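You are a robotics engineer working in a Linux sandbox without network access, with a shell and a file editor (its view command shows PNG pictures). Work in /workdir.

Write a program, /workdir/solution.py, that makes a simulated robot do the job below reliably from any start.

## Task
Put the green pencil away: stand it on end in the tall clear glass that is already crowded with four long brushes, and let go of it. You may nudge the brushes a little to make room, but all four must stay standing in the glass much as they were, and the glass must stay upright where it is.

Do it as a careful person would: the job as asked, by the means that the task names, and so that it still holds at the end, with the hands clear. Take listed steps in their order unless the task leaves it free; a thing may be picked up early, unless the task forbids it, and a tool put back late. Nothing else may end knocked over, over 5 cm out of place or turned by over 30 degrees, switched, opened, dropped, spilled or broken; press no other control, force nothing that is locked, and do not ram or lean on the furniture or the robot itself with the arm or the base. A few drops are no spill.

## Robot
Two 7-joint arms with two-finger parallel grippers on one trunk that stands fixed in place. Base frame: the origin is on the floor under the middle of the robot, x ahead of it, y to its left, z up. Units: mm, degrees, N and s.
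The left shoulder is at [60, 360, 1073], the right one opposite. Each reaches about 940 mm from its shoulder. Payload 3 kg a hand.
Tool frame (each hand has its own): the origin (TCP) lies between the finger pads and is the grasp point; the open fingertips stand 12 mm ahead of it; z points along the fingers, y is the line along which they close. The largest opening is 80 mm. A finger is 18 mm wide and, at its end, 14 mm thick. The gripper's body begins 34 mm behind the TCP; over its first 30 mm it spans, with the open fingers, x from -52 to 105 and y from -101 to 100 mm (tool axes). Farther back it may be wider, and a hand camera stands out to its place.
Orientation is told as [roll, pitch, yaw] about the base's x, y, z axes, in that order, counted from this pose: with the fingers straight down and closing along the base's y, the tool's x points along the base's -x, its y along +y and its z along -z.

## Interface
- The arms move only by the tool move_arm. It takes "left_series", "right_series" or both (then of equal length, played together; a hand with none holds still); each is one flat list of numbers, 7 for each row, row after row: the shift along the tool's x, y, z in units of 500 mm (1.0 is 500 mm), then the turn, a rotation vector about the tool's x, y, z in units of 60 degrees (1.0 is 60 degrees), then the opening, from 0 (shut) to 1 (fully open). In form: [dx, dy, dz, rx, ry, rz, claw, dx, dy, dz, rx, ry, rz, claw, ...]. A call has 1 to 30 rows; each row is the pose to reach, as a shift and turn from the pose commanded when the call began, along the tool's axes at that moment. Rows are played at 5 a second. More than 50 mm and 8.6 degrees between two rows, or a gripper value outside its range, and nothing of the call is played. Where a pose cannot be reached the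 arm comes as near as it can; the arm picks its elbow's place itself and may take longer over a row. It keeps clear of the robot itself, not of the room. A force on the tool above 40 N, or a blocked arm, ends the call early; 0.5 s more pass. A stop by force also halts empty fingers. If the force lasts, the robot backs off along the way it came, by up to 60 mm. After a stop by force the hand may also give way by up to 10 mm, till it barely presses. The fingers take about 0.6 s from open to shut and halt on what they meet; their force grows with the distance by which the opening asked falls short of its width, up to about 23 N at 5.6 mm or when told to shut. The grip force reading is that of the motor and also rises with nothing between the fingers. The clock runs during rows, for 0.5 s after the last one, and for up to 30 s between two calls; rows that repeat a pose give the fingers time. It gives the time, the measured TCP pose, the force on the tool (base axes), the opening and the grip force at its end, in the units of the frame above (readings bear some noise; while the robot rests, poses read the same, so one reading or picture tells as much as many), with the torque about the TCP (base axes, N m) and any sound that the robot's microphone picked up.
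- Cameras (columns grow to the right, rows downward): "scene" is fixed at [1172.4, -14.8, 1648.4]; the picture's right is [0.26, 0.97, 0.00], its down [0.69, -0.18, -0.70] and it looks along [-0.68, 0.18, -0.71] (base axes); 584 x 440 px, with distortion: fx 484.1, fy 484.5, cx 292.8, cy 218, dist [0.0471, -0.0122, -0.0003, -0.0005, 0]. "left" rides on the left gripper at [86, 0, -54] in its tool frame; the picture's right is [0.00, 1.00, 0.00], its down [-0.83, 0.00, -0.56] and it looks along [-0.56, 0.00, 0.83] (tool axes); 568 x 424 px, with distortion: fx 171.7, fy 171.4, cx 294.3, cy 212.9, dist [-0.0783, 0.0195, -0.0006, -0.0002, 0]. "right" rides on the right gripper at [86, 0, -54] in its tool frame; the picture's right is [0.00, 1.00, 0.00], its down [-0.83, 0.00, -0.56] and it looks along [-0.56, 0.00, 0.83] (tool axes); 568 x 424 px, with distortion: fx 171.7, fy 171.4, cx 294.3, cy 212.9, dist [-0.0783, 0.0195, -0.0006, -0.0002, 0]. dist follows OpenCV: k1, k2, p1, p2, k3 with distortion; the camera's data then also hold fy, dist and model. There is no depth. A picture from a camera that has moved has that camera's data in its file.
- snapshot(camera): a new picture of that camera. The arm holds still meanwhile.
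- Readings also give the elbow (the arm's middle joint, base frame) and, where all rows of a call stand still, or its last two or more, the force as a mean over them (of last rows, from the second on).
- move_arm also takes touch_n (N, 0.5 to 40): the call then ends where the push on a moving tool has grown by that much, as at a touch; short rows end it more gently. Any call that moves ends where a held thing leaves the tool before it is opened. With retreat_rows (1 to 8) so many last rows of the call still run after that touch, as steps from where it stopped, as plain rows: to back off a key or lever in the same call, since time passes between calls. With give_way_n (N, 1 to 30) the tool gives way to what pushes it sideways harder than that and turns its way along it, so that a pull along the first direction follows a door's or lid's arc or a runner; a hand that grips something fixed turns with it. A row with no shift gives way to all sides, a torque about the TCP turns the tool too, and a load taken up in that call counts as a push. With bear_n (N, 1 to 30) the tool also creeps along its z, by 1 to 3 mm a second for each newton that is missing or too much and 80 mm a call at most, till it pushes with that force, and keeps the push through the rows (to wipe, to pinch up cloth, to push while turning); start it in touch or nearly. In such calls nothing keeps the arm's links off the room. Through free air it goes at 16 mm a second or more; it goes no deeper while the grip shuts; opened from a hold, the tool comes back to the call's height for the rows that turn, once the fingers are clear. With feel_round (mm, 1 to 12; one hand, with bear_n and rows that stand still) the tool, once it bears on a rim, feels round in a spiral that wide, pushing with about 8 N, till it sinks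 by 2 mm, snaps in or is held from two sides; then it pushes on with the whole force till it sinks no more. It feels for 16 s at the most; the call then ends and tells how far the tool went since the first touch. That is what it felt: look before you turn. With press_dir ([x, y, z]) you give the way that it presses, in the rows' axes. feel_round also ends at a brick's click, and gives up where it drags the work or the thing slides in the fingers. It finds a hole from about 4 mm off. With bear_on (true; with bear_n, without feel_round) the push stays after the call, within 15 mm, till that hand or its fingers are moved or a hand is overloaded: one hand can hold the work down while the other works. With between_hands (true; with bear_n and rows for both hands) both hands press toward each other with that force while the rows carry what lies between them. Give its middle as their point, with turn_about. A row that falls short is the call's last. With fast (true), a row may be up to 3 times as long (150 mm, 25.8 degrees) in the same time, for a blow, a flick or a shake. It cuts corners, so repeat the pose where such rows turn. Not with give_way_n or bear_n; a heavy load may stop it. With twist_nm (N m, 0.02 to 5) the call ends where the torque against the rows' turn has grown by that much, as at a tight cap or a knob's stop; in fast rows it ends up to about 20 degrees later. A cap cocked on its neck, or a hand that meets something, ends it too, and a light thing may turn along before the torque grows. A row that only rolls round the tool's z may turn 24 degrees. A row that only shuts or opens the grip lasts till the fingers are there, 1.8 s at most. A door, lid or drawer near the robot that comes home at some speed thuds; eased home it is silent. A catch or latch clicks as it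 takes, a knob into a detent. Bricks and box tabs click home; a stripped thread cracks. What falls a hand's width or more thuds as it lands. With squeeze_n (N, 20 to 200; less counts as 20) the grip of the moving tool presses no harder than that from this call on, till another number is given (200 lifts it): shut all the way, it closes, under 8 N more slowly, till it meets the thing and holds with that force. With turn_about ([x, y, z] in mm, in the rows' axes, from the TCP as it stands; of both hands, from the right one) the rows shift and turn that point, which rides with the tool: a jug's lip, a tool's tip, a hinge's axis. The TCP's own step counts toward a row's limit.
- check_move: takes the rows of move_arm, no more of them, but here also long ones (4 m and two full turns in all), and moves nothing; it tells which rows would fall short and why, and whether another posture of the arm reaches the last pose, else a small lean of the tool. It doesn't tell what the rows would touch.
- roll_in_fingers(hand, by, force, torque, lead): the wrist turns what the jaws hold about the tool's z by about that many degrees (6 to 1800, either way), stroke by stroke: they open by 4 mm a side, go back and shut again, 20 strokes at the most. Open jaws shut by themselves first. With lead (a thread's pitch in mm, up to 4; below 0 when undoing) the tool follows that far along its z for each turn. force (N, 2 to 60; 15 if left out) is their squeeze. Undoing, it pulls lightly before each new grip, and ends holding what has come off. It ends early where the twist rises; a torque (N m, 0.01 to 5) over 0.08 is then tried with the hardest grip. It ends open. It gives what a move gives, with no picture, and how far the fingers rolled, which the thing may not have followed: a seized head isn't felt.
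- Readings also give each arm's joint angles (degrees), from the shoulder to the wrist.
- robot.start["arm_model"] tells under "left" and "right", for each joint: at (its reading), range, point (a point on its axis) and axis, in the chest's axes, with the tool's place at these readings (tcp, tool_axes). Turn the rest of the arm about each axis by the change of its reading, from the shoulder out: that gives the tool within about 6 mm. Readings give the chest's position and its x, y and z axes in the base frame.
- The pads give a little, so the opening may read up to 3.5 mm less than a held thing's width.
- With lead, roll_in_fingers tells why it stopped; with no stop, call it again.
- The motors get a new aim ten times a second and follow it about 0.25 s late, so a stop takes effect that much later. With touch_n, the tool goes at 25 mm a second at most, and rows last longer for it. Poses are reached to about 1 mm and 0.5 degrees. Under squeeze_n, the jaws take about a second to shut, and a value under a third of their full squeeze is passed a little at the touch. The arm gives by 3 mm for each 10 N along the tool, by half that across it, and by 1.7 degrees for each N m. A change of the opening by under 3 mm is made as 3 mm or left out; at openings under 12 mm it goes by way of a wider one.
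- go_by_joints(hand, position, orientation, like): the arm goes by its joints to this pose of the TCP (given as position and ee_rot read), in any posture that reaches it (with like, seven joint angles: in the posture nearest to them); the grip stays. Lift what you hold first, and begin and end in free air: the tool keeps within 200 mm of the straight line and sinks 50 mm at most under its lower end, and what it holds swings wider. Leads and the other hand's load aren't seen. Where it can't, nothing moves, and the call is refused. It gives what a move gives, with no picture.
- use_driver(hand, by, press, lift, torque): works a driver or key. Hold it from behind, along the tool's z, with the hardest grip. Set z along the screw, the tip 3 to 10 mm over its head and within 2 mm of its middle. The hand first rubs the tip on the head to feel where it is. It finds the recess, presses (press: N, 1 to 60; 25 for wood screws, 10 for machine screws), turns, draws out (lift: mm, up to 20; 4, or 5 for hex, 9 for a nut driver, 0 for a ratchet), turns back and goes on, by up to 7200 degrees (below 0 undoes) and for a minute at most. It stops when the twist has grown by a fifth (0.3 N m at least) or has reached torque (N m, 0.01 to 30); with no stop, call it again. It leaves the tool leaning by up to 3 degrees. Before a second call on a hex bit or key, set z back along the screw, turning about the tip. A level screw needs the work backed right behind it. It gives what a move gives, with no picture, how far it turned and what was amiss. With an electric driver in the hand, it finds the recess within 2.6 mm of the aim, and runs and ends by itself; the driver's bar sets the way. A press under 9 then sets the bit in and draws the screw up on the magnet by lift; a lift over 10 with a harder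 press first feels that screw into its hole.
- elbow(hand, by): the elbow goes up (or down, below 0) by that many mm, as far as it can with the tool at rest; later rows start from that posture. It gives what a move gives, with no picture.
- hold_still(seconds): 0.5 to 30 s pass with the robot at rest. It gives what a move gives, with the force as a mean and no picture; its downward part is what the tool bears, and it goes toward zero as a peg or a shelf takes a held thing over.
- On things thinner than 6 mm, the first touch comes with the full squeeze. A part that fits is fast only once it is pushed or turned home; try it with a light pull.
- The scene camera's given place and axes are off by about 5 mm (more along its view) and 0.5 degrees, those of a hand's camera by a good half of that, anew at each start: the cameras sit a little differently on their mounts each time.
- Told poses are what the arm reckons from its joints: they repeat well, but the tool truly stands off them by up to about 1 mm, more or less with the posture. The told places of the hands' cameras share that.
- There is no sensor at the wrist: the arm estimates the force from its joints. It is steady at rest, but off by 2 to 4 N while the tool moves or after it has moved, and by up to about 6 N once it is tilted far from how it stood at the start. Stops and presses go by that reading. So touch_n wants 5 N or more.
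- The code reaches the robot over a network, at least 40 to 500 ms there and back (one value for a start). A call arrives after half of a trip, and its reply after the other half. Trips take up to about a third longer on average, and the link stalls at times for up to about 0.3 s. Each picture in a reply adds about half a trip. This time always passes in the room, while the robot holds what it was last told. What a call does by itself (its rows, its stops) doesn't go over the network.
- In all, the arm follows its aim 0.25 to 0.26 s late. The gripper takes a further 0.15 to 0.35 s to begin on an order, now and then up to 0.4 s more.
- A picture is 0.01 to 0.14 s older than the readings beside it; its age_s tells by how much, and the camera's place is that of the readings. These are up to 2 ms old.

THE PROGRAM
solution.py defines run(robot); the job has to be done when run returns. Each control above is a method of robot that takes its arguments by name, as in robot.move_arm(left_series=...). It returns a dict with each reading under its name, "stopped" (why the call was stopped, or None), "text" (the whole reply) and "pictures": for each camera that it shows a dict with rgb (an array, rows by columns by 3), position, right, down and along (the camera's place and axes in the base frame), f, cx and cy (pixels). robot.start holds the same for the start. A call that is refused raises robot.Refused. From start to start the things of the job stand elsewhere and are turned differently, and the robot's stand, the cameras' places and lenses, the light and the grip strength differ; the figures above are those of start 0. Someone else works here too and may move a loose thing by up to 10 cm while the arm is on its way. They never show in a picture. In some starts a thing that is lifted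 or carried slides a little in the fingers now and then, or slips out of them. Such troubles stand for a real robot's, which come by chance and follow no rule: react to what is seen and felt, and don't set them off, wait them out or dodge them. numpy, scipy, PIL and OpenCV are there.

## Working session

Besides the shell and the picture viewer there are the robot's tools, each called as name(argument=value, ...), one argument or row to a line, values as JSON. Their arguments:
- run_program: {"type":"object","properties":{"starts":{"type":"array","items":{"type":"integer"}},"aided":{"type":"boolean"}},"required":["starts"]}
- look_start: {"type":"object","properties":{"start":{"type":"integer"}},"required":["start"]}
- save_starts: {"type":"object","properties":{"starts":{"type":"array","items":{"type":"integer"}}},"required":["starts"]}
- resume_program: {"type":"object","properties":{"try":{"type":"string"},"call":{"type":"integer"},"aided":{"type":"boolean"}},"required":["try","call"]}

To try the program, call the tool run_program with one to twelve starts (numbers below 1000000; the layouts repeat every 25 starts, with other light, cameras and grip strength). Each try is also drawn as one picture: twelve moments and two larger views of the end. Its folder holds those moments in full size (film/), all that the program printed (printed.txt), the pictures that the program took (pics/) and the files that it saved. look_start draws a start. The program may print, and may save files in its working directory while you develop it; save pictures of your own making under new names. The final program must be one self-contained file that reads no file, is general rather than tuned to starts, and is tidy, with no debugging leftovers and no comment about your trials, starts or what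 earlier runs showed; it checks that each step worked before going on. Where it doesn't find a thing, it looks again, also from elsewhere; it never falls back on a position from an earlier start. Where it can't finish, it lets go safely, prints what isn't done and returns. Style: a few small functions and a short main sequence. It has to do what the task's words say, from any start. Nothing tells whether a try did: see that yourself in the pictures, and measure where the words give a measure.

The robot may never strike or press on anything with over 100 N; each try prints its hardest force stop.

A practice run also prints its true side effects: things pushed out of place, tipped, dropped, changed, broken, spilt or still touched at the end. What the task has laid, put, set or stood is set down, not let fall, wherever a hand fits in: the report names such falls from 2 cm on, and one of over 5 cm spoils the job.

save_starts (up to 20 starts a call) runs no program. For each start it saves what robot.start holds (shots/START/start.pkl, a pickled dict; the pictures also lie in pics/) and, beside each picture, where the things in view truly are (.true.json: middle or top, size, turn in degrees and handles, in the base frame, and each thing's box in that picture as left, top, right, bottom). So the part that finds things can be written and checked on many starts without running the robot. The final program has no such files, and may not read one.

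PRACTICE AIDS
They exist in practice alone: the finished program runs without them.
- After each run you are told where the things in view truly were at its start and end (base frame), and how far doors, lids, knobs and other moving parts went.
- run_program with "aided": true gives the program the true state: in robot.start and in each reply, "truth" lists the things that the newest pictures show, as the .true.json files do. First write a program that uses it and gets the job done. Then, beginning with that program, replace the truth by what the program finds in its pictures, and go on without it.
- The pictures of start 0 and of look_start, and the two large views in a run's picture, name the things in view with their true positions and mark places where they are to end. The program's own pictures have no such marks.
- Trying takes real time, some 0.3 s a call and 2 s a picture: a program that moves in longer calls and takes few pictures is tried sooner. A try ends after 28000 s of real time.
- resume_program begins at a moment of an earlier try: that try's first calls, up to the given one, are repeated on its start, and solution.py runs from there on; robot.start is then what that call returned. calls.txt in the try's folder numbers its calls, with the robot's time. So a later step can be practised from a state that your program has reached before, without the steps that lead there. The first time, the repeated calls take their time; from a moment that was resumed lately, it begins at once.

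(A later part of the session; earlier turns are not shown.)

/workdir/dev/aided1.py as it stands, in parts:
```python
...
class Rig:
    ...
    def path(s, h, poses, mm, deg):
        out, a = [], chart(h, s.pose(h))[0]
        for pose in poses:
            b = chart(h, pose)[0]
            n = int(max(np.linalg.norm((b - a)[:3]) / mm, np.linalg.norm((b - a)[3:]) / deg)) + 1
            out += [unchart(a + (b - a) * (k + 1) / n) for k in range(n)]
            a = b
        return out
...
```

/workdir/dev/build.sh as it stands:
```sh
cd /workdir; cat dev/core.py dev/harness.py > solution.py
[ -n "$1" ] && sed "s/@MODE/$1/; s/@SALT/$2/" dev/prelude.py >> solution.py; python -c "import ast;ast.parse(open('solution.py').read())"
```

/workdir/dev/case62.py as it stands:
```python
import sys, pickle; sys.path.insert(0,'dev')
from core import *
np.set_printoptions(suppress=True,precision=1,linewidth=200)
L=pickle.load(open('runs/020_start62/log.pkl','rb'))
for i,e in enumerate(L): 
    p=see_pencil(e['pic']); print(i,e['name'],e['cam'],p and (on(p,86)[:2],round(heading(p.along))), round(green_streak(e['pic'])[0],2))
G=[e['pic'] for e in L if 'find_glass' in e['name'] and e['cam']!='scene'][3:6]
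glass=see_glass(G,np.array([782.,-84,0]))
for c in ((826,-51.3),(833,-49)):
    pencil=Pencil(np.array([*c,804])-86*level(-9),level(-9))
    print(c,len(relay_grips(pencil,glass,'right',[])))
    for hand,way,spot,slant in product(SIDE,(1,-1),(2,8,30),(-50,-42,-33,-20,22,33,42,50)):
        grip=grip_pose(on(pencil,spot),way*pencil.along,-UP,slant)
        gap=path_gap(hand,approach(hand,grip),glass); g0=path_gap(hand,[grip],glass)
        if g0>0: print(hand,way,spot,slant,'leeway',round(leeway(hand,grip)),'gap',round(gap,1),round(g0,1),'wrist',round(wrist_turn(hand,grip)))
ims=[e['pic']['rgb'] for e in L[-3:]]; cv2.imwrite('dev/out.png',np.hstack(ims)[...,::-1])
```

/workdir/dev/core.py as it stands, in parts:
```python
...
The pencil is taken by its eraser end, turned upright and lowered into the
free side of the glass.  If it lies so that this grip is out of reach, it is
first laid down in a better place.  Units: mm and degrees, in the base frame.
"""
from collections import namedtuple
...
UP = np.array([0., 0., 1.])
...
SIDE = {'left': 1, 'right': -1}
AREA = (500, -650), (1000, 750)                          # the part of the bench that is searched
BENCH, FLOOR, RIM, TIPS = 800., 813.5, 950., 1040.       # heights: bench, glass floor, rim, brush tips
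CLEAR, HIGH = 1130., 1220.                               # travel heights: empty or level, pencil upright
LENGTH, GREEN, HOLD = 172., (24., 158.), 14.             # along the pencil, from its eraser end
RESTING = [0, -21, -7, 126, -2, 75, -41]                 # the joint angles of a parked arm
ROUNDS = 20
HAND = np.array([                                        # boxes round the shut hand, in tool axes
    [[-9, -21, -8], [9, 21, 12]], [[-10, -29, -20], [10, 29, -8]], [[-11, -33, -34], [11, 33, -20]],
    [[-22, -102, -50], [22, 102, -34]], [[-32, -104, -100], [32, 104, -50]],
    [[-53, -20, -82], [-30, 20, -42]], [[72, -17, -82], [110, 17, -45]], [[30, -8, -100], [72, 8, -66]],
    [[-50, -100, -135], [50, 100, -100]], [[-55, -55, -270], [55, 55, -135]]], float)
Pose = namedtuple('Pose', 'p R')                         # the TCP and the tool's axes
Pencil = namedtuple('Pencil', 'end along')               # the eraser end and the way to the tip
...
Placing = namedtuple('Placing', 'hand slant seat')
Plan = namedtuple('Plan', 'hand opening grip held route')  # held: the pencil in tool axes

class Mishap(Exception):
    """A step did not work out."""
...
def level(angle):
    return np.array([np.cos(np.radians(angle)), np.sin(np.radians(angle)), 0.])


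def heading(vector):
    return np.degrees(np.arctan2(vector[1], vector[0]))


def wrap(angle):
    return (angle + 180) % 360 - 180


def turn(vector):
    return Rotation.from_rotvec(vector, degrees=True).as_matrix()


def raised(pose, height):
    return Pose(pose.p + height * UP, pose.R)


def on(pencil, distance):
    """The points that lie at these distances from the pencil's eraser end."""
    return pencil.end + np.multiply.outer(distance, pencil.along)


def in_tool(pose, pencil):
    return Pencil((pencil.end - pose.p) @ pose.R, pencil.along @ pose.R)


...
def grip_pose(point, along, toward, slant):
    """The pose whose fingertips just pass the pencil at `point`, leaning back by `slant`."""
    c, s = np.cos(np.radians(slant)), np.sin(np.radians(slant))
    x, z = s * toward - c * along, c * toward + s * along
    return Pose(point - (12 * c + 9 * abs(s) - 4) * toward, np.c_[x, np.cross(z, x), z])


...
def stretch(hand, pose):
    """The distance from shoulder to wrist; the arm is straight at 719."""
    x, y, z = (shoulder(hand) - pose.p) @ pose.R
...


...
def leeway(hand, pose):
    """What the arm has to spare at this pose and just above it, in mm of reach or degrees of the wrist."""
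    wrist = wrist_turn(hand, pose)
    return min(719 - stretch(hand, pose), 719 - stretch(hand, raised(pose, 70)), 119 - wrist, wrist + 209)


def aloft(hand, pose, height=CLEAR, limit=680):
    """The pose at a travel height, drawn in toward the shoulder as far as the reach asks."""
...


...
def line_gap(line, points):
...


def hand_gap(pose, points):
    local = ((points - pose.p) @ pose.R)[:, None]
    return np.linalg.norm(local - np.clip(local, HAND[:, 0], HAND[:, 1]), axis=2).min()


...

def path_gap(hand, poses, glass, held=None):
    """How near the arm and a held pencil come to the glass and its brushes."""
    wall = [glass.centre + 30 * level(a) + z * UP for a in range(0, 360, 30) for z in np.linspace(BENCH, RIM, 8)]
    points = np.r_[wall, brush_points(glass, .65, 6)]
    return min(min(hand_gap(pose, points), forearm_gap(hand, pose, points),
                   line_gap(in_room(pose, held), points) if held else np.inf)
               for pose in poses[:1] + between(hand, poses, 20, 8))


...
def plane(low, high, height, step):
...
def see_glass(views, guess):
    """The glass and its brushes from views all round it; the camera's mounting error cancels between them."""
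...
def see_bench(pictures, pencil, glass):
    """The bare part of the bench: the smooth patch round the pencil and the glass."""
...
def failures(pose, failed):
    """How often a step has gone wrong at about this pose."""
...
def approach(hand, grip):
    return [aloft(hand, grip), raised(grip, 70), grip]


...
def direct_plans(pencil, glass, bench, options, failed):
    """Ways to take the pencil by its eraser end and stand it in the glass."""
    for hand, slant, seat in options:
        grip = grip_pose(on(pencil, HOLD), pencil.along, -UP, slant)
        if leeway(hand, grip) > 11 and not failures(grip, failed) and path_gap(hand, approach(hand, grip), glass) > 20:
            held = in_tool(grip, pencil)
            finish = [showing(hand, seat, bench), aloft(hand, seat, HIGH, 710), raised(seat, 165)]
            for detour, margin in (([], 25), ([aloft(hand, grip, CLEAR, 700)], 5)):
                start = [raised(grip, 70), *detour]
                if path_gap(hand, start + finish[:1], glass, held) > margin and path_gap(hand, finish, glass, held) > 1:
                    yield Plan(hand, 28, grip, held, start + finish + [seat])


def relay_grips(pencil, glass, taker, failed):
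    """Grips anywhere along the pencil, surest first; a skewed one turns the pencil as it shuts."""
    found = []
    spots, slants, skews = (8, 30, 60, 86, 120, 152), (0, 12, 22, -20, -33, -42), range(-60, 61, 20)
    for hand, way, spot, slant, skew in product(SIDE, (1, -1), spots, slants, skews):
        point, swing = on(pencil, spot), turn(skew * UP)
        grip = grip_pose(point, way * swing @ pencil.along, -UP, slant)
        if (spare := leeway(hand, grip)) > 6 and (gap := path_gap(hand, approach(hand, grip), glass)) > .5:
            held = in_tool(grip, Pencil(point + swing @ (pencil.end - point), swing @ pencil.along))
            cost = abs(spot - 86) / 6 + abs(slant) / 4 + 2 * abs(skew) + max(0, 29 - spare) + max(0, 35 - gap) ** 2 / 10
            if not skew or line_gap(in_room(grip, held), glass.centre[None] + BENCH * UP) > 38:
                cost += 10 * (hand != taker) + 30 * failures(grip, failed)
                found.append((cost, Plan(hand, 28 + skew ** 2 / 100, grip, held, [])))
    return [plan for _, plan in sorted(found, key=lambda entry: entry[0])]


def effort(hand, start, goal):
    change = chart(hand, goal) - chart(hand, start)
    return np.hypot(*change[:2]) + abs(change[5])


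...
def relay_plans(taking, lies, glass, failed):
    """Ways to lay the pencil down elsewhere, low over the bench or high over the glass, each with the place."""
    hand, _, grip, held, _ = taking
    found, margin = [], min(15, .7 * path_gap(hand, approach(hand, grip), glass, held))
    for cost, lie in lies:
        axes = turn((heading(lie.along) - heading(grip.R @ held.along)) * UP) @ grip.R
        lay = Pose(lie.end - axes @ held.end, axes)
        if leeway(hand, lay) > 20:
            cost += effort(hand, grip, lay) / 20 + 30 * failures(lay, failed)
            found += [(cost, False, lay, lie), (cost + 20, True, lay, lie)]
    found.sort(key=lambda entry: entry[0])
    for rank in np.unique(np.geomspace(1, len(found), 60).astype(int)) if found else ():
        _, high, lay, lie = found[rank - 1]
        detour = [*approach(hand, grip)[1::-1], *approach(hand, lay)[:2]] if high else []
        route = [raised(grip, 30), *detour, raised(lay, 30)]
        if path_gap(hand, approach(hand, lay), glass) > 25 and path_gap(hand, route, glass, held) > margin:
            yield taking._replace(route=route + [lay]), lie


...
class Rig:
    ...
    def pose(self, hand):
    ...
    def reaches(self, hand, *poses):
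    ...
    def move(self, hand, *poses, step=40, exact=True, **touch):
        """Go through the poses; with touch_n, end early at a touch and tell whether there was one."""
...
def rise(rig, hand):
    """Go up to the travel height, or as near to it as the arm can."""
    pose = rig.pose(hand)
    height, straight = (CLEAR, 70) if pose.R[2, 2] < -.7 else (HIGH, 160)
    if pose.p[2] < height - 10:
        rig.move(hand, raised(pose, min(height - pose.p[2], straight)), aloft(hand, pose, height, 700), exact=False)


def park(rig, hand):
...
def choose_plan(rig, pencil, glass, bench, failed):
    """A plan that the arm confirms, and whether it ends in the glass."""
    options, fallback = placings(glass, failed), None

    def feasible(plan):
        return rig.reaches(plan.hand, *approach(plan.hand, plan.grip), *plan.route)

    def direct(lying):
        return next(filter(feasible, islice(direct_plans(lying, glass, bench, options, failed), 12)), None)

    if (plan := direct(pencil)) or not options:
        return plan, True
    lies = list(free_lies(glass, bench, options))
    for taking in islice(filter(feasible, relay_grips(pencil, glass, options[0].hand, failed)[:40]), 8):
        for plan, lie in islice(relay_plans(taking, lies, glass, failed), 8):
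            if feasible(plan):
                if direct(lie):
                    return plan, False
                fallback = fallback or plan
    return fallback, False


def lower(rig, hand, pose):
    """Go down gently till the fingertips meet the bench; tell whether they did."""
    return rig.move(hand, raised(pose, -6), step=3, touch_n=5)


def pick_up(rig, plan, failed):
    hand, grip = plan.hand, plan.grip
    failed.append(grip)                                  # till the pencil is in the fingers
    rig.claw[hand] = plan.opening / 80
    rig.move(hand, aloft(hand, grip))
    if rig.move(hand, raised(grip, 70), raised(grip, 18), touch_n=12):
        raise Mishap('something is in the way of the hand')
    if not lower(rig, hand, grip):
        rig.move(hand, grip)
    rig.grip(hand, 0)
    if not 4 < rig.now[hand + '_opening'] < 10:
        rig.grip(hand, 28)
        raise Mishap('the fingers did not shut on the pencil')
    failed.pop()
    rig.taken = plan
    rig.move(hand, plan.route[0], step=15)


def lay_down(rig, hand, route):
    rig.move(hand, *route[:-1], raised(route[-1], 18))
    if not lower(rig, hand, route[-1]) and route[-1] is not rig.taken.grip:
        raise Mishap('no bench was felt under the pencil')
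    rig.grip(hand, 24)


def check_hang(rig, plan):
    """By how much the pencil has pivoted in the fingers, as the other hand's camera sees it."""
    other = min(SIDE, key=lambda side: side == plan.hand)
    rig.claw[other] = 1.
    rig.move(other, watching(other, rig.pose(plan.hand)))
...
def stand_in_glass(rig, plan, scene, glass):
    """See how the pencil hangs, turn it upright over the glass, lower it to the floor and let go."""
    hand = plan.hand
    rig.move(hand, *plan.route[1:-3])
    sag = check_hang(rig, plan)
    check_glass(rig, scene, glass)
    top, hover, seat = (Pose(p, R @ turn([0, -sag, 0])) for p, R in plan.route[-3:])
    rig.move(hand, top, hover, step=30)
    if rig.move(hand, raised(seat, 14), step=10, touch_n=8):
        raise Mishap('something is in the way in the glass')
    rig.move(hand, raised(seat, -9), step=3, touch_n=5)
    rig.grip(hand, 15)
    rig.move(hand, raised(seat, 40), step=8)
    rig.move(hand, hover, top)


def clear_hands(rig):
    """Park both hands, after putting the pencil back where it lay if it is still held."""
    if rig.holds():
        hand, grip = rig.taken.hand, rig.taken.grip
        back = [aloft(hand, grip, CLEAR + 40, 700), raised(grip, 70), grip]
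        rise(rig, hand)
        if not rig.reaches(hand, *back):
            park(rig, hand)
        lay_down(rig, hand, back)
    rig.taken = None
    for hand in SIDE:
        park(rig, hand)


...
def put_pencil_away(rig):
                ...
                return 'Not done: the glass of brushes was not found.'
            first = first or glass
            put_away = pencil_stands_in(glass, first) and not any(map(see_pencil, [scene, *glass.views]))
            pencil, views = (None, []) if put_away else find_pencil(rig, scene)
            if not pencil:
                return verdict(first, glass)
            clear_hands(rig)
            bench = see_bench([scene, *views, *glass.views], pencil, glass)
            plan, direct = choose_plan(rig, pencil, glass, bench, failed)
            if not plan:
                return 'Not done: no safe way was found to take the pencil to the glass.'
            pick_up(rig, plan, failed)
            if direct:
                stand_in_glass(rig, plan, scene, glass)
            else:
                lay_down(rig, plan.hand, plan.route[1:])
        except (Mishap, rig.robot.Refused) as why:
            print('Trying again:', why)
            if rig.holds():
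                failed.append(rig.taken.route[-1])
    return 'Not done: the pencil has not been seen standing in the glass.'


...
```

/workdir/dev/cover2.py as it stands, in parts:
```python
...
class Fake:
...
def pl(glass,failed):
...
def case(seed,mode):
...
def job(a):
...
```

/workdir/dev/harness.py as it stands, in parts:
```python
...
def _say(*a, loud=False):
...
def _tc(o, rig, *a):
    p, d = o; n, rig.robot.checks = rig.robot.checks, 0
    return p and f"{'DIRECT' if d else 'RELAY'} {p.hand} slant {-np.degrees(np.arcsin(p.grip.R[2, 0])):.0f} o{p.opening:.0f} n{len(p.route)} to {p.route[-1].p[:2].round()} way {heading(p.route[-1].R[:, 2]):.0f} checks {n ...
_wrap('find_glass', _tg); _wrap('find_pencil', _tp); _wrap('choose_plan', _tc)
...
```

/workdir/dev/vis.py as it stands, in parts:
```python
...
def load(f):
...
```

View /workdir/dev/out.png

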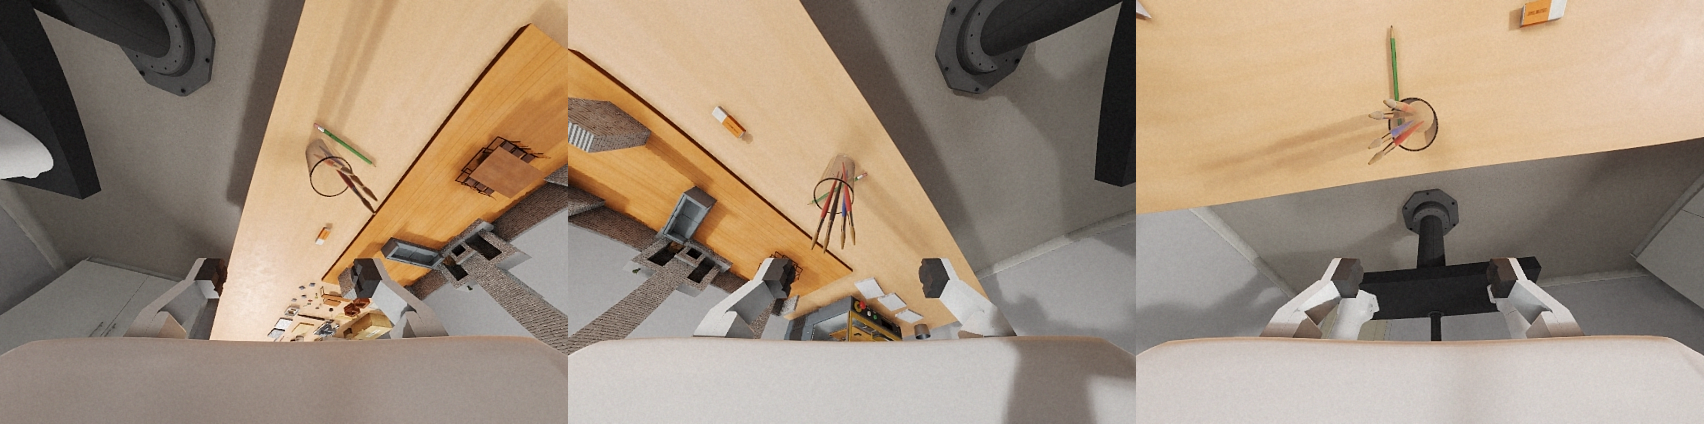

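```bash
cd /workdir; cp dev/core.py dev/core_v6.py; python - <<'EOF'
s=open('dev/core.py').read()
def rep(a,b):
    global s
    assert s.count(a)==1,(s.count(a),a)
    s=s.replace(a,b)
rep('''free side of the glass.  If it lies so that this grip is out of reach, it is
first laid down in a better place.  Units: mm and degrees, in the base frame.
''','''free side of the glass.  If it lies so that this grip cannot be had, it is first
laid or drawn to a better place.  Units: mm and degrees, in the base frame.
''')
rep('''Plan = namedtuple('Plan', 'hand opening grip held route')  # held: the pencil in tool axes''',
    '''Plan = namedtuple('Plan', 'kind hand grip held route')   # held: the pencil in tool axes''')
rep("yield Plan(hand, 28, grip, held, start + finish + [seat])","yield Plan('direct', hand, grip, held, start + finish + [seat])")
a=s.index('def relay_grips('); b=s.index('def effort(')
s=s[:a]+'''def awkwardness(hand, grip, glass, failed):
    """How poor a pose at the bench is for reach and for room beside the glass; infinite if it is out of the question."""
    if (spare := leeway(hand, grip)) < 6 or (gap := path_gap(hand, approach(hand, grip), glass)) < 5:
        return np.inf
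    return max(0, 29 - spare) + max(0, 35 - gap) ** 2 / 10 + 30 * failures(grip, failed)


def ranked(entries):
    """The choices in (cost, choice) entries that have a finite cost, cheapest first."""
    return [choice for cost, choice in sorted(entries, key=lambda entry: entry[0]) if cost < np.inf]


def relay_grips(pencil, glass, taker, failed):
    """Grips anywhere along the pencil, each with its cost."""
    for hand, way, spot, slant in product(SIDE, (1, -1), SPOTS, SLANTS):
        grip = grip_pose(on(pencil, spot), way * pencil.along, -UP, slant)
        cost = awkwardness(hand, grip, glass, failed) + abs(spot - 86) / 6 + abs(slant) / 4 + 10 * (hand != taker)
        yield cost, Plan('relay', hand, grip, in_tool(grip, pencil), [])


def drag_plans(pencil, glass, bench, failed):
    """Ways to draw the pencil out of a tight or far place with the tips of the shut fingers, each with its cost."""
    foot = glass.centre[None] + BENCH * UP
    for pull in map(level, range(0, 360, 15)):
        lies = [Pencil(pencil.end + length * pull, pencil.along) for length in np.linspace(0, PULL, 7)]
        gaps = np.minimum([line_gap(lie, foot) for lie in lies], 110)
        if min(gaps) > min(gaps[0], 60) - 1 and bench.room(on(lies[-1], np.arange(40, 133, 10))) > 25:
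            for hand, spot, slant in product(SIDE, SPOTS, SLANTS):
                grip = grip_pose(on(pencil, spot) - 5 * pull, -np.copysign(1, slant) * pull, -UP, slant)
                cost = awkwardness(hand, grip, glass, failed) + PULL * pull[0] - gaps[-1] + abs(spot - 86) / 6
                yield cost, Plan('drag', hand, grip, None, [Pose(grip.p + PULL * pull, grip.R)])


'''+s[b:]
rep('''ROUNDS = 20
''','''SPOTS = 8, 30, 60, 86, 120, 152                          # where the pencil may be taken to move it on the bench
SLANTS = 0, 12, 22, -20, -33, -42                        # how far the hand may lean, toward its camera or away
PULL = 60.                                               # the length of a drag
ROUNDS = 20
''')
rep("hand, _, grip, held, _ = taking","_, hand, grip, held, _ = taking")
rep('''    """A plan that the arm confirms, and whether it ends in the glass."""''','''    """A plan that the arm confirms: straight to the glass, else to a better place on the bench."""''')
rep('''        return plan, True
''','''        return plan
''')
rep("relay_grips(pencil, glass, options[0].hand, failed)[:40]","ranked(relay_grips(pencil, glass, options[0].hand, failed))[:40]")
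rep('''                    return plan, False
''','''                    return plan
''')
rep('''    return fallback, False
''','''    return fallback or next(filter(feasible, ranked(drag_plans(pencil, glass, bench, failed))[:40]), None)
''')
a=s.index('def lower('); b=s.index('def lay_down(')
s=s[:a]+'''def lower(rig, hand, pose):
    """Go down gently till something is met, more firmly if that is felt too early; tell whether it was."""
    touched = rig.move(hand, raised(pose, -8), step=3, touch_n=5)
    if touched and rig.pose(hand).p[2] > pose.p[2] + 5:
        touched = rig.move(hand, raised(pose, -8), step=3, touch_n=7)
    return touched


def reach_down(rig, hand, grip, opening):
    rig.claw[hand] = opening / 80
    rig.move(hand, aloft(hand, grip))
    if rig.move(hand, raised(grip, 70), raised(grip, 18), touch_n=12):
        raise Mishap('something is in the way of the hand')
    if not lower(rig, hand, grip):
        rig.move(hand, grip)


def drag(rig, plan):
    reach_down(rig, plan.hand, plan.grip, 0)
    p, R = rig.pose(plan.hand)
    end = Pose(p + plan.route[0].p - plan.grip.p, R)
    rig.move(plan.hand, end, step=5, exact=False, bear_n=6, press_dir=(-UP @ R).tolist())


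def pick_up(rig, plan):
    reach_down(rig, plan.hand, plan.grip, 28)
    rig.grip(plan.hand, 0)
    if not 4 < rig.now[plan.hand + '_opening'] < 10:
        rig.grip(plan.hand, 28)
        raise Mishap('the fingers did not shut on the pencil')
    rig.taken = plan


'''+s[b:]
rep('''    rig.move(hand, raised(seat, -9), step=3, touch_n=5)
''','''    lower(rig, hand, seat)
''')
rep('''            plan, direct = choose_plan(rig, pencil, glass, bench, failed)
            if not plan:
                return 'Not done: no safe way was found to take the pencil to the glass.'
            pick_up(rig, plan, failed)
            if direct:
                stand_in_glass(rig, plan, scene, glass)
            else:
                lay_down(rig, plan.hand, plan.route[1:])
''','''            if not (plan := choose_plan(rig, pencil, glass, bench, failed)):
                return 'Not done: no safe way was found to take the pencil to the glass.'
            carry_out(rig, plan, scene, glass, failed)
''')
rep('''def clear_hands(rig):''','''def carry_out(rig, plan, scene, glass, failed):
    failed.append(plan.grip)                             # till the pencil is in the fingers
    if plan.kind == 'drag':
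        return drag(rig, plan)
    pick_up(rig, plan)
    failed.pop()
    rig.move(plan.hand, plan.route[0], step=15)
    if plan.kind == 'relay':
        return lay_down(rig, plan.hand, plan.route[1:])
    return stand_in_glass(rig, plan, scene, glass)


def clear_hands(rig):''')
open('dev/core.py','w').write(s)
h=open('dev/harness.py').read()
h=h.replace("p, d = o; n,","p = o; n,").replace("{'DIRECT' if d else 'RELAY'}","{p.kind.upper()}").replace(" o{p.opening:.0f}"," at {p.grip.p[:2].round()}")
open('dev/harness.py','w').write(h)
EOF
cat dev/cover2.py
cat >> dev/case62.py <<'EOF'
import time
sc=L[7]['pic']; V=[e['pic'] for e in L[-3:]]
bench=see_bench([sc,*V,*glass.views],pencil,glass)
for c in ((826,-51.3),(833,-49)):
    pencil=Pencil(np.array([*c,804])-86*level(-9),level(-9)); t=time.time()
    D=sorted(drag_plans(pencil,glass,bench,[]),key=lambda e:e[0]); print(len(D),time.time()-t)
    for cost,p in D[:6]:
        if cost<np.inf: print(round(cost),p.hand,p.grip.p,'slant',round(-np.degrees(np.arcsin(p.grip.R[2,0]))),'pull',round(heading(p.route[0].p-p.grip.p)),'gap',round(path_gap(p.hand,approach(p.hand,p.grip),glass),1),leeway(p.hand,p.grip))
EOF
sed -i 's/^    print(c,len(relay_grips.*$/    continue/' dev/case62.py; python dev/case62.py | tail -16
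```

```text
import sys,time,pickle,os; os.environ['OMP_NUM_THREADS']=os.environ['OPENBLAS_NUM_THREADS']='1'; sys.path.insert(0,'dev')
import core
from core import *
from multiprocessing import Pool
def true_glass(x,y,yaw):
    c=np.array([x,y,0.])
    return Glass(c,np.array([[c+r0*level(a0+yaw)+FLOOR*UP,c+r1*level(a1+yaw)+TIPS*UP] for (r0,a0),(r1,a1) in [((14,18),(31,17)),((14,50),(31,47)),((15,100),(30,96)),((10,200),(39,116))]]),[])
LAY=[(604,641,468),(660,737,202),(702,770,231),(666,758,225),(648,772,92),(608,762,-93),(660,784,171),(612,859,238),(608,810,282),(652,707,-29),(712,808,255),(582,697,195),(648,782,-84),(664,741,231),(616,684,270)]
class Fake:
    def reaches(s,hand,*poses): return all(stretch(hand,p)<717 and -207<wrist_turn(hand,p)<117 for p in core.between(hand,list(poses),60,20))
_pl=placings; memo={}
def pl(glass,failed):
    k=glass.brushes.tobytes()
    if k not in memo: memo[k]=_pl(glass,failed)
    return memo[k]
core.placings=pl
def case(seed,mode):
    r=np.random.default_rng(seed); e,x,y=LAY[seed%15]; g=true_glass(x,y,r.uniform(0,360))
    while True:
        c=np.array([r.uniform(e+25,min(e+300,930)),r.uniform(-400,500),804]) if mode!='near' else g.centre+r.uniform(40,130)*level(r.uniform(0,360))+804*UP
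        if mode=='far': c[:2]=r.uniform(840,930),r.uniform(-200,200)
        a=r.uniform(0,360); p=Pencil(c-86*level(a),level(a))
        if c[0]>e+25 and line_gap(p,g.centre[None]+804*UP)>37: break
    room=lambda P:min((P[:,0]-e-8).min(),(e+330-P[:,0]).min(),np.linalg.norm(P[:,:2]-g.centre[:2],axis=1).min()-50,np.linalg.norm(P[:,:2]-(e+100,-300),axis=1).min()-35)
    return p,g,Bench(e+5,room)
def job(a):
    p,g,b=case(*a); t=time.process_time(); plan,d=choose_plan(Fake(),p,g,b,[])
    kind='none' if not plan else 'direct' if d else 'relay'
    if kind=='relay':
        if not next(direct_plans(in_room(plan.route[-1],plan.held),g,b,pl(g,[]),[]),None): kind='plain'
    return a,kind,on(p,86)[:2].round(),round(heading(p.along)),g.centre[:2],round(line_gap(p,g.centre[None]+804*UP)),len(pl(g,[])),plan and (plan.opening,len(plan.route),round(np.degrees(np.arcsin(plan.grip.R[2,0])))),round(time.process_time()-t,1),None if plan else len(relay_grips(p,g,'left',[]))
if __name__=='__main__':
    from collections import Counter
    n=int(sys.argv[1])
    for mode in sys.argv[2:]:
        with Pool(2) as P: R=P.map(job,[(s,mode) for s in range(n)],1)
        print(mode,Counter(r[1] for r in R),'time',np.percentile([r[8] for r in R],[50,90,100]),'skew',Counter(r[7][0] for r in R if r[7]),'slant',Counter(-r[7][2] for r in R if r[7]),'high',sum(r[7][1]==7 for r in R if r[7]))
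        for r in R:
            if r[1]=='none': print('  ',*r)
6 g/find_pencil/views_around right (array([734. , -21.8]), -9) 0.97
7 run/run/put_pencil_away scene None 0.77
8 g/find_glass/views_around right (array([827. , -51.6]), -9) 0.97
9 g/find_glass/views_around right None 0.68
10 g/find_glass/views_around right None 0.74
11 g/find_pencil/views_around right None 0.72
12 g/find_pencil/views_around right None 0.6
13 g/find_pencil/views_around right (array([827. , -51.6]), -9) 0.98
14 find_pencil/lookouts/views_around left None 0.77
15 find_pencil/lookouts/views_around left (array([831. , -49.8]), -9) 0.96
16 find_pencil/lookouts/views_around left None 0.99
17 g/find_pencil/views_around right (array([826. , -51.3]), -9) 0.98
18 g/find_pencil/views_around right None 0.71
19 g/find_pencil/views_around right None 0.73
144 0.05723071098327637
216 0.05643868446350098
```

```bash
cd /workdir; python - <<'EOF'
s=open('dev/core.py').read()
def rep(a,b):
    global s
    assert s.count(a)==1,(s.count(a),a)
    s=s.replace(a,b)
rep('''HAND = np.array([                                        # boxes round the shut hand, in tool axes
    [[-9, -21, -8], [9, 21, 12]], [[-10, -29, -20], [10, 29, -8]], [[-11, -33, -34], [11, 33, -20]],
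''','''FINGERS = np.array([                                     # boxes round the shut fingers and the hand, in tool axes
    [[-9, -14, -8], [9, 14, 12]], [[-10, -22, -20], [10, 22, -8]], [[-11, -26, -34], [11, 26, -20]]], float)
BODY = np.array([
''')
rep('''def hand_gap(pose, points):
    local = ((points - pose.p) @ pose.R)[:, None]
    return np.linalg.norm(local - np.clip(local, HAND[:, 0], HAND[:, 1]), axis=2).min()
''','''def hand_gap(pose, points, opening=14):
    boxes = np.r_[FINGERS + np.outer((-.5, .5), (0, opening, 0)), BODY]
    local = ((points - pose.p) @ pose.R)[:, None]
    return np.linalg.norm(local - np.clip(local, boxes[:, 0], boxes[:, 1]), axis=2).min()
''')
rep("def path_gap(hand, poses, glass, held=None):","def path_gap(hand, poses, glass, held=None, opening=14):")
rep("min(hand_gap(pose, points), forearm_gap","min(hand_gap(pose, points, opening), forearm_gap")
rep('''def awkwardness(hand, grip, glass, failed):
    """How poor a pose at the bench is for reach and for room beside the glass; infinite if it is out of the question."""
    if (spare := leeway(hand, grip)) < 6 or (gap := path_gap(hand, approach(hand, grip), glass)) < 5:
''','''def awkwardness(hand, grip, opening, glass, failed):
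    """How poor a pose at the bench is for reach and for room beside the glass; infinite if it will not do."""
    if (spare := leeway(hand, grip)) < 6 or (gap := path_gap(hand, approach(hand, grip), glass, None, opening)) < 2:
''')
rep("cost = awkwardness(hand, grip, glass, failed) + abs(spot - 86) / 6 + abs(slant) / 4 + 10 * (hand != taker)",
    "cost = awkwardness(hand, grip, 28, glass, failed) + abs(spot - 86) / 6 + abs(slant) / 4 + 10 * (hand != taker)")
a=s.index('def drag_plans('); b=s.index('def effort(')
s=s[:a]+'''def drag_plans(pencil, glass, bench, failed):
    """Ways to draw the pencil out of a tight or far place with one fingertip of the open hand, each with its cost."""
    for pull in map(level, range(0, 360, 15)):
        way = np.linspace(0, PULL * pull, 7)
        gaps = [min(110, line_gap(pencil, glass.centre + BENCH * UP - shift[None])) for shift in way]
        if min(gaps) < min(gaps[0], 60) - 1 or bench.room(on(pencil, np.arange(50, 123, 8)) + way[-1]) < 20:
            continue
        for spot, aside in product(SPOTS, np.outer((47, -47), np.cross(UP, pull))):
            middle = on(pencil, spot) - 5 * pull + aside
            for hand, slant in product(SIDE, SLANTS) if bench.room(middle + aside + way) > 10 else ():
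                grip = grip_pose(middle, -np.copysign(1, slant) * pull, -UP, slant)
                cost = awkwardness(hand, grip, 80, glass, failed) + way[-1, 0] - gaps[-1] + abs(spot - 86) / 6
                yield cost, Plan('drag', hand, grip, None, [Pose(grip.p + way[-1], grip.R)])


'''+s[b:]
rep("reach_down(rig, plan.hand, plan.grip, 0)","reach_down(rig, plan.hand, plan.grip, 80)")
open('dev/core.py','w').write(s)
c=open('dev/cover2.py').read()
a=c.index('def job(a)')
c=c[:a]+'''def job(a):
    p,g,b=case(*a); t=time.process_time(); kinds=[]; p0=p; failed=[]
    for _ in range(4):
        plan=choose_plan(Fake(),p,g,b,failed)
        kinds.append(plan.kind if plan else 'none')
        if not plan or plan.kind!='drag': break
        p=Pencil(p.end+plan.route[0].p-plan.grip.p,p.along)
    return a,'-'.join(kinds),on(p0,86)[:2].round(),round(heading(p0.along)),g.centre[:2],round(line_gap(p0,g.centre[None]+804*UP)),len(pl(g,[])),round(time.process_time()-t,1)
if __name__=='__main__':
    from collections import Counter
    n=int(sys.argv[1])
    for mode in sys.argv[2:]:
        with Pool(2) as P: R=P.map(job,[(s,mode) for s in range(n)],1)
        print(mode,Counter(r[1] for r in R),'time',np.percentile([r[7] for r in R],[50,90,100]))
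        for r in R:
            if 'none' in r[1]: print('  ',*r)
'''
open('dev/cover2.py','w').write(c)
EOF
sed -i 's/approach(p.hand,p.grip),glass)/approach(p.hand,p.grip),glass,None,80)/' dev/case62.py; python dev/case62.py | tail -n +21; time timeout 500 python dev/cover2.py 90 near far
```

```text
396 0.24195504188537598
300 0.04792284965515137
near Counter({'relay': 48, 'direct': 22, 'drag-relay': 12, 'none': 5, 'drag-drag-relay': 2, 'drag-direct': 1}) time [1.9  3.42 7.8 ]
   (22, 'near') none [940. 232.] -53 [859. 238.] 61 6 1.8
   (37, 'near') none [949. 280.] -107 [859. 238.] 74 9 1.7
   (52, 'near') none [947. 220.] 143 [859. 238.] 38 9 1.7
   (55, 'near') none [922. 307.] 177 [808. 255.] 63 9 1.5
   (62, 'near') none [862. 185.] -175 [770. 231.] 54 12 1.7
far Counter({'relay': 39, 'drag-relay': 18, 'direct': 13, 'none': 10, 'drag-drag-relay': 6, 'drag-drag-direct': 2, 'drag-direct': 2}) time [1.7  3.61 5.  ]
   (4, 'far') none [918.  18.] -35 [772.  92.] 80 11 1.6
   (6, 'far') none [874. 195.] -132 [784. 171.] 50 9 1.7
   (20, 'far') none [887. -36.] 26 [762. -93.] 51 3 1.5
   (41, 'far') none [914. 140.] 126 [697. 195.] 168 12 1.8
   (47, 'far') none [849. 187.] 115 [770. 231.] 53 7 1.5
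   (49, 'far') none [896.  62.] 5 [772.  92.] 53 6 1.5
   (50, 'far') none [ 928. -105.] -127 [762. -93.] 140 14 1.6
   (57, 'far') none [871. -42.] 56 [782. -84.] 51 14 1.5
   (85, 'far') none [883. 152.] -74 [808. 255.] 56 8 1.2
   (87, 'far') none [883. -29.] 68 [782. -84.] 73 13 1.6
real	3m10.960s
user	6m15.622s
sys	0m0.137s
```

```bash
cd /workdir; cat > dev/case62b.py <<'EOF'
import sys, pickle; sys.path.insert(0,'dev')
from core import *
np.set_printoptions(suppress=True,precision=1,linewidth=200)
L=pickle.load(open('runs/020_start62/log.pkl','rb'))
G=[e['pic'] for e in L if 'find_glass' in e['name'] and e['cam']!='scene'][3:6]
glass=see_glass(G,np.array([782.,-84,0])); print(glass.brushes[:,1])
sc=L[7]['pic']; V=[e['pic'] for e in L[-3:]]
for c in ((826,-51.3),(833,-49)):
    pencil=Pencil(np.array([*c,804])-86*level(-9),level(-9))
    bench=see_bench([sc,*V,*glass.views],pencil,glass)
    print([ (a,round(float(bench.room(on(pencil, np.arange(50, 123, 8)) + 60*level(a))))) for a in range(90,200,15)])
    D=[p for _,p in drag_plans(pencil,glass,bench,[])]; print({round(heading(p.route[0].p-p.grip.p)) for p in D})
    out=[]
    for p in D:
        if leeway(p.hand,p.grip)>6:
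            back=Pose(p.grip.p-70*p.grip.R[:,2],p.grip.R)
            out.append((round(path_gap(p.hand,[p.grip],glass,None,80),1),round(path_gap(p.hand,approach(p.hand,p.grip),glass,None,80),1),round(path_gap(p.hand,[aloft(p.hand,back),back,p.grip],glass,None,80),1),p.hand,p.grip.p.round().tolist(),'slant',round(-np.degrees(np.arcsin(p.grip.R[2,0]))),'pull',round(heading(p.route[0].p-p.grip.p))))
    for o in sorted(out,reverse=True)[:6]: print(*o)
g=plane(*AREA,BENCH,5); im=np.array([[bench.room(q[None]) for q in row[90:170]] for row in g[20:100]])
cv2.imwrite('dev/out.png',cv2.resize(np.clip(im*4,0,255).astype(np.uint8),None,fx=8,fy=8,interpolation=0))
EOF
python dev/case62b.py
```

```text
[[ 764.3  -47.6 1040. ]
 [ 802.2  -62.4 1040. ]
 [ 779.4  -54.3 1040. ]
 [ 802.5  -77.1 1040. ]]
[(90, 0), (105, 0), (120, 0), (135, 0), (150, 0), (165, 18), (180, 15), (195, 0)]
{0, 45, 30, 15}
0.0 0.0 0.0 right [808.0, -94.0, 812.0] slant 0 pull 15
0.0 0.0 0.0 right [795.0, -94.0, 812.0] slant 0 pull 0
0.0 0.0 0.0 right [790.0, -86.0, 812.0] slant 0 pull 30
0.0 0.0 0.0 right [778.0, -89.0, 812.0] slant 0 pull 15
0.0 0.0 0.0 right [766.0, -90.0, 812.0] slant 0 pull 0
0.0 0.0 0.0 right [744.0, -86.0, 814.0] slant 12 pull 0
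[(90, 5), (105, 0), (120, 0), (135, 0), (150, 0), (165, 16), (180, 15), (195, 0)]
{0, 45, 30, 15}
0.0 0.0 0.0 right [802.0, -92.0, 812.0] slant 0 pull 0
0.0 0.0 0.0 right [797.0, -83.0, 812.0] slant 0 pull 30
0.0 0.0 0.0 right [785.0, -87.0, 812.0] slant 0 pull 15
0.0 0.0 0.0 right [773.0, -87.0, 812.0] slant 0 pull 0
0.0 0.0 0.0 left [773.0, 7.0, 812.0] slant 0 pull 0
```

View /workdir/dev/out.png

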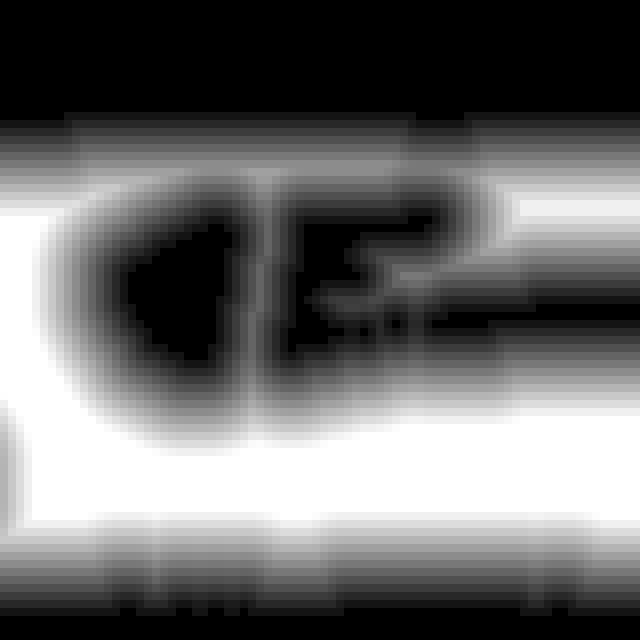

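```bash
cd /workdir; python - <<'EOF'
s=open('dev/core.py').read()
a=s.index('def drag_plans('); b=s.index('def effort(')
s=s[:a]+'''def drag_plans(pencil, glass, bench, failed):
    """Ways to draw the pencil out of a tight or far place with one fingertip of the open hand, each with its cost."""
    for pull in map(level, range(0, 360, 15)):
        way = np.linspace(0, PULL * pull, 7)
        gaps = [min(110, line_gap(pencil, glass.centre + BENCH * UP - shift[None])) for shift in way]
        if min(gaps) < min(gaps[0], 60) - 1 or (on(pencil, LENGTH / 2) + way[-1])[0] < bench.edge + 35:
            continue
        for spot, aside, hand, slant in product(SPOTS, np.outer((47, -47), np.cross(UP, pull)), SIDE, SLANTS):
            middle = on(pencil, spot) - 5 * pull + aside
            grip = grip_pose(middle, -np.copysign(1, slant) * pull, -UP, slant)
            cost = way[-1, 0] - gaps[-1] + abs(spot - 86) / 6 - min(bench.room(middle + aside + way), 20)
            yield cost + awkwardness(hand, grip, 80, glass, failed), Plan('drag', hand, grip, None, [Pose(grip.p + way[-1], grip.R)])


'''+s[b:]
s=s.replace("PULL = 60. ","PULL = 48. ")
open('dev/core.py','w').write(s)
EOF
python dev/case62b.py
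```

```text
[[ 764.3  -47.6 1040. ]
 [ 802.2  -62.4 1040. ]
 [ 779.4  -54.3 1040. ]
 [ 802.5  -77.1 1040. ]]
[(90, 0), (105, 0), (120, 0), (135, 0), (150, 0), (165, 18), (180, 15), (195, 0)]
{0, 165, 135, 105, 75, 45, 15, 150, 120, 90, 60, 30}
12.2 3.8 12.2 left [702.0, -44.0, 815.0] slant -33 pull 90
12.2 0.0 12.2 right [702.0, -44.0, 815.0] slant -33 pull 90
12.0 4.5 12.0 left [702.0, -32.0, 815.0] slant -42 pull 75
11.9 7.1 11.9 left [702.0, -44.0, 815.0] slant -42 pull 90
11.9 0.0 11.9 right [702.0, -44.0, 815.0] slant -42 pull 90
11.6 3.4 11.6 right [766.0, 5.0, 815.0] slant -33 pull 165
[(90, 5), (105, 0), (120, 0), (135, 0), (150, 0), (165, 16), (180, 15), (195, 0)]
{0, 165, 135, 105, 75, 45, 15, 150, 120, 90, 60, 30}
11.1 1.2 11.1 right [773.0, 7.0, 815.0] slant -42 pull 165
11.1 1.2 11.1 left [773.0, 7.0, 815.0] slant -42 pull 165
10.6 5.4 10.6 right [712.0, -54.0, 815.0] slant -33 pull 105
10.6 0.0 10.6 left [712.0, -54.0, 815.0] slant -33 pull 105
10.1 6.2 10.1 right [784.0, 1.0, 815.0] slant -33 pull 150
10.1 4.2 10.1 left [709.0, -29.0, 815.0] slant -33 pull 75
```

```bash
cd /workdir; python - <<'EOF'
s=open('dev/core.py').read()
def rep(a,b):
    global s
    assert s.count(a)==1,(s.count(a),a)
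    s=s.replace(a,b)
rep('''def on(pencil, distance):''','''def backed(pose, distance):
    return Pose(pose.p - distance * pose.R[:, 2], pose.R)


def on(pencil, distance):''')
rep("719 - stretch(hand, raised(pose, 70))","719 - stretch(hand, backed(pose, 70))")
rep("at this pose and just above it,","at this pose and just before it,")
rep("return [aloft(hand, grip), raised(grip, 70), grip]","return [aloft(hand, backed(grip, 70)), backed(grip, 70), grip]")
rep('''    rig.claw[hand] = opening / 80
    rig.move(hand, aloft(hand, grip))
    if rig.move(hand, raised(grip, 70), raised(grip, 18), touch_n=12):
''','''    rig.claw[hand] = opening / 80
    above, before, _ = approach(hand, grip)
    rig.move(hand, above)
    if rig.move(hand, before, raised(grip, 18), touch_n=12):
''')
rep('''    pose = rig.pose(hand)
    height, straight = (CLEAR, 70) if pose.R[2, 2] < -.7 else (HIGH, 160)
    if pose.p[2] < height - 10:
        rig.move(hand, raised(pose, min(height - pose.p[2], straight)), aloft(hand, pose, height, 700), exact=False)
''','''    pose = rig.pose(hand)
    height, leave, straight = (CLEAR, backed, 70) if pose.R[2, 2] < -.7 else (HIGH, raised, 160)
    if pose.p[2] < height - 10:
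        free = leave(pose, min(height - pose.p[2], straight))
        rig.move(hand, free, aloft(hand, free, height, 700), exact=False)
''')
rep('''            grip = grip_pose(middle, -np.copysign(1, slant) * pull, -UP, slant)
            cost = way[-1, 0] - gaps[-1] + abs(spot - 86) / 6 - min(bench.room(middle + aside + way), 20)
            yield cost + awkwardness(hand, grip, 80, glass, failed), Plan('drag', hand, grip, None, [Pose(grip.p + way[-1], grip.R)])
''','''            grip = grip_pose(middle, -np.copysign(1, slant) * pull, -UP, slant)
            cost = awkwardness(hand, grip, 80, glass, failed) + abs(spot - 86) / 6
            cost += way[-1, 0] - gaps[-1] - min(bench.room(middle + aside + way), 20)
            yield cost, Plan('drag', hand, grip, None, [Pose(grip.p + way[-1], grip.R)])
''')
open('dev/core.py','w').write(s)
EOF
python dev/case62.py | tail -n +21; time timeout 560 python dev/cover2.py 90 near far
```

```text
1728 1.489426851272583
-36 left [785.7  -9.4 814.5] slant 22 pull 135 gap 10.7 53.22254732947556
-35 right [776.8  -0.9 815. ] slant -33 pull 150 gap 11.2 50.94282960871715
-35 right [785.7  -9.4 814.9] slant -42 pull 135 gap 11.0 26.25434479818489
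-33 right [785.7  -9.4 815. ] slant -33 pull 135 gap 11.1 24.267723621522805
-30 right [776.8  -0.9 814.9] slant -42 pull 150 gap 10.1 57.655189504983696
-27 right [704.9 -56.1 815. ] slant -33 pull 105 gap 11.1 50.64873063693892
1728 1.4117066860198975
-30 left [792.7  -7.1 814.5] slant 22 pull 135 gap 8.6 47.942113398261654
-30 left [773.    7.3 814.9] slant -42 pull 165 gap 11.1 84.87332936632465
-30 right [773.    7.3 814.9] slant -42 pull 165 gap 11.1 78.26276097155699
-28 right [783.8   1.4 815. ] slant -33 pull 150 gap 10.1 43.882232603592115
-28 right [711.9 -53.8 815. ] slant -33 pull 105 gap 10.6 43.68132915542378
-27 left [799.2 -17.6 814.5] slant 22 pull 120 gap 6.6 30.502861563437477
near Counter({'relay': 47, 'direct': 21, 'drag-relay': 13, 'drag-drag-relay': 5, 'none': 3, 'drag-drag-drag-relay': 1}) time [ 1.7  5.6 13.6]
   (22, 'near') none [940. 232.] -53 [859. 238.] 61 6 2.1
   (37, 'near') none [949. 280.] -107 [859. 238.] 74 9 1.6
   (52, 'near') none [947. 220.] 143 [859. 238.] 38 9 1.8
far Counter({'relay': 37, 'direct': 13, 'drag-relay': 13, 'drag-drag-relay': 10, 'none': 8, 'drag-drag-direct': 4, 'drag-drag-drag-relay': 2, 'drag-direct': 2, 'drag-drag-drag-direct': 1}) time [ 1.7   5.54 10.9 ]
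   (4, 'far') none [918.  18.] -35 [772.  92.] 80 11 1.8
   (6, 'far') none [874. 195.] -132 [784. 171.] 50 9 1.8
   (20, 'far') none [887. -36.] 26 [762. -93.] 51 3 1.7
   (41, 'far') none [914. 140.] 126 [697. 195.] 168 12 2.4
   (47, 'far') none [849. 187.] 115 [770. 231.] 53 7 2.0
   (49, 'far') none [896.  62.] 5 [772.  92.] 53 6 1.9
   (57, 'far') none [871. -42.] 56 [782. -84.] 51 14 1.9
   (87, 'far') none [883. -29.] 68 [782. -84.] 73 13 1.8
real	3m49.401s
user	7m32.000s
sys	0m0.136s
```

```bash
cd /workdir; cat > dev/prelude.py <<'EOF'

# ======== practice only: first lay the pencil in an awkward place, then drag it ========
MODE, SALT = '@MODE', @SALT
_choose, _done, _drags = choose_plan, [], []
def choose_plan(rig, pencil, glass, bench, failed):
    if MODE == 'drag' or _done and np.linalg.norm(_done[-1].end - pencil.end) < 30 or len(_done) > 2:
        _done[:] = [Pencil(np.zeros(3), UP)] * 3
        if len(_drags) < (3 if MODE == 'drag' else 2):
            for plan in ranked(drag_plans(pencil, glass, bench, failed))[:40]:
                if rig.reaches(plan.hand, *approach(plan.hand, plan.grip), *plan.route):
                    d = plan.route[0].p - plan.grip.p; _drags.append(1)
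                    _say('PRELUDE drag', plan.hand, 'slant', round(-np.degrees(np.arcsin(plan.grip.R[2, 0]))), 'by', d[:2], 'rel', round(wrap(heading(d) - heading(pencil.along))), 'spot', round((plan.grip.p - pencil.end) @ pencil.along), loud=True); return plan
        return _choose(rig, pencil, glass, bench, failed) if SALT % 2 else None
    r = np.random.default_rng(SALT + int(glass.centre[0] / 20))
    grips = ranked(relay_grips(pencil, glass, 'left', []))
    for _ in range(300):
        c = glass.centre + r.uniform(42, 80) * level(r.uniform(0, 360)) + 804 * UP
        if MODE == 'far': c[:2] = r.uniform(840, 900), r.uniform(-250, 250)
        a = r.uniform(0, 360); lie = Pencil(c - 86 * level(a), level(a))
        if c[0] < bench.edge + 40 or line_gap(lie, glass.centre[None] + 804 * UP) < 42 or on(lie, np.array([0, 172]))[:, 0].max() > bench.edge + 325: continue
        for _, hand, grip, held, _ in grips:
            axes = turn((a - heading(grip.R @ held.along)) * UP) @ grip.R; lay = Pose(lie.end - axes @ held.end, axes)
            if leeway(hand, lay) > 7 and path_gap(hand, approach(hand, lay), glass, held, 28) > 6:
                plan = Plan('relay', hand, grip, held, [raised(grip, 30), *approach(hand, grip)[1::-1], *approach(hand, lay)[:2], raised(lay, 30), lay])
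                if path_gap(hand, plan.route, glass, held) > 6 and rig.reaches(hand, *approach(hand, grip), *plan.route):
                    _done.append(lie); _say('PRELUDE to', c[:2], round(a), 'slant', round(-np.degrees(np.arcsin(grip.R[2, 0]))), loud=True); return plan
    return _choose(rig, pencil, glass, bench, failed)
EOF
sh dev/build.sh
```

```text
(no output)
```

run_program(
  starts=[62],
  aided=true,
)

```text
start 62: the program ran to its end; ended at 114 s after 42 calls; force stops 0; side effects: none; picture: runs/021_start62/film.png
truly, at the start (base frame, mm): pencil middle [740.0, -20.0, 804.0], turned -9.0 degrees; tall glass middle [782.0, -84.0, 875.0], turned -2.0 degrees; art brush middle [802.0, -78.0, 926.0], turned 16.0 degrees; art brush middle [796.0, -68.0, 926.0], turned 48.0 degrees; art brush middle [780.0, -62.0, 926.0], turned 96.0 degrees; art brush middle [769.0, -69.0, 924.0], turned 92.0 degrees
truly, at the end (base frame, mm): pencil middle [786.0, -102.0, 899.0], turned 95.0 degrees; tall glass middle [782.0, -84.0, 875.0], turned -2.0 degrees; art brush middle [802.0, -78.0, 926.0], turned 16.0 degrees; art brush middle [796.0, -68.0, 926.0], turned 48.0 degrees; art brush middle [780.0, -62.0, 926.0], turned 96.0 degrees; art brush middle [769.0, -69.0, 924.0], turned 92.0 degrees
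find_glass [780.5 -84.8] n4 err [-1.5 -0.8] [0.3s]
find_pencil [738.8 -20.9] -9 err -1.1 -1.1 0.2 [2.2s]
see_bench 670.0 [0.1s]
choose_plan DIRECT right slant 20 at [668. -10.] n6 to [ 789. -107.] way 73 checks 1 [0.5s]
see_sag 0.1054840610849168 inhand [-0.7  0.   0.6] sag 0.2 [0.1s]
find_glass [780.7 -84.8] n4 err [-1.3 -0.8] [0.3s]
Done: the pencil stands in the glass, and the brushes are as they were.
```

```bash
cd /workdir; cut -c1-110 runs/020_start62/calls.txt | sed -n 14,32p
```

```text
14 30.9 s move_arm
15 31.2 s snapshot
16 37.3 s go_by_joints
17 38.3 s check_move
18 41.7 s move_arm
19 54.5 s move_arm
20 57.2 s move_arm
21 59.4 s move_arm
22 61.6 s move_arm
23 64.2 s move_arm
24 67.4 s go_by_joints
25 67.7 s snapshot
26 71.6 s move_arm
27 71.9 s snapshot
28 76.4 s move_arm
29 76.7 s snapshot
30 81.3 s move_arm
31 81.6 s snapshot
32 84.0 s move_arm
```

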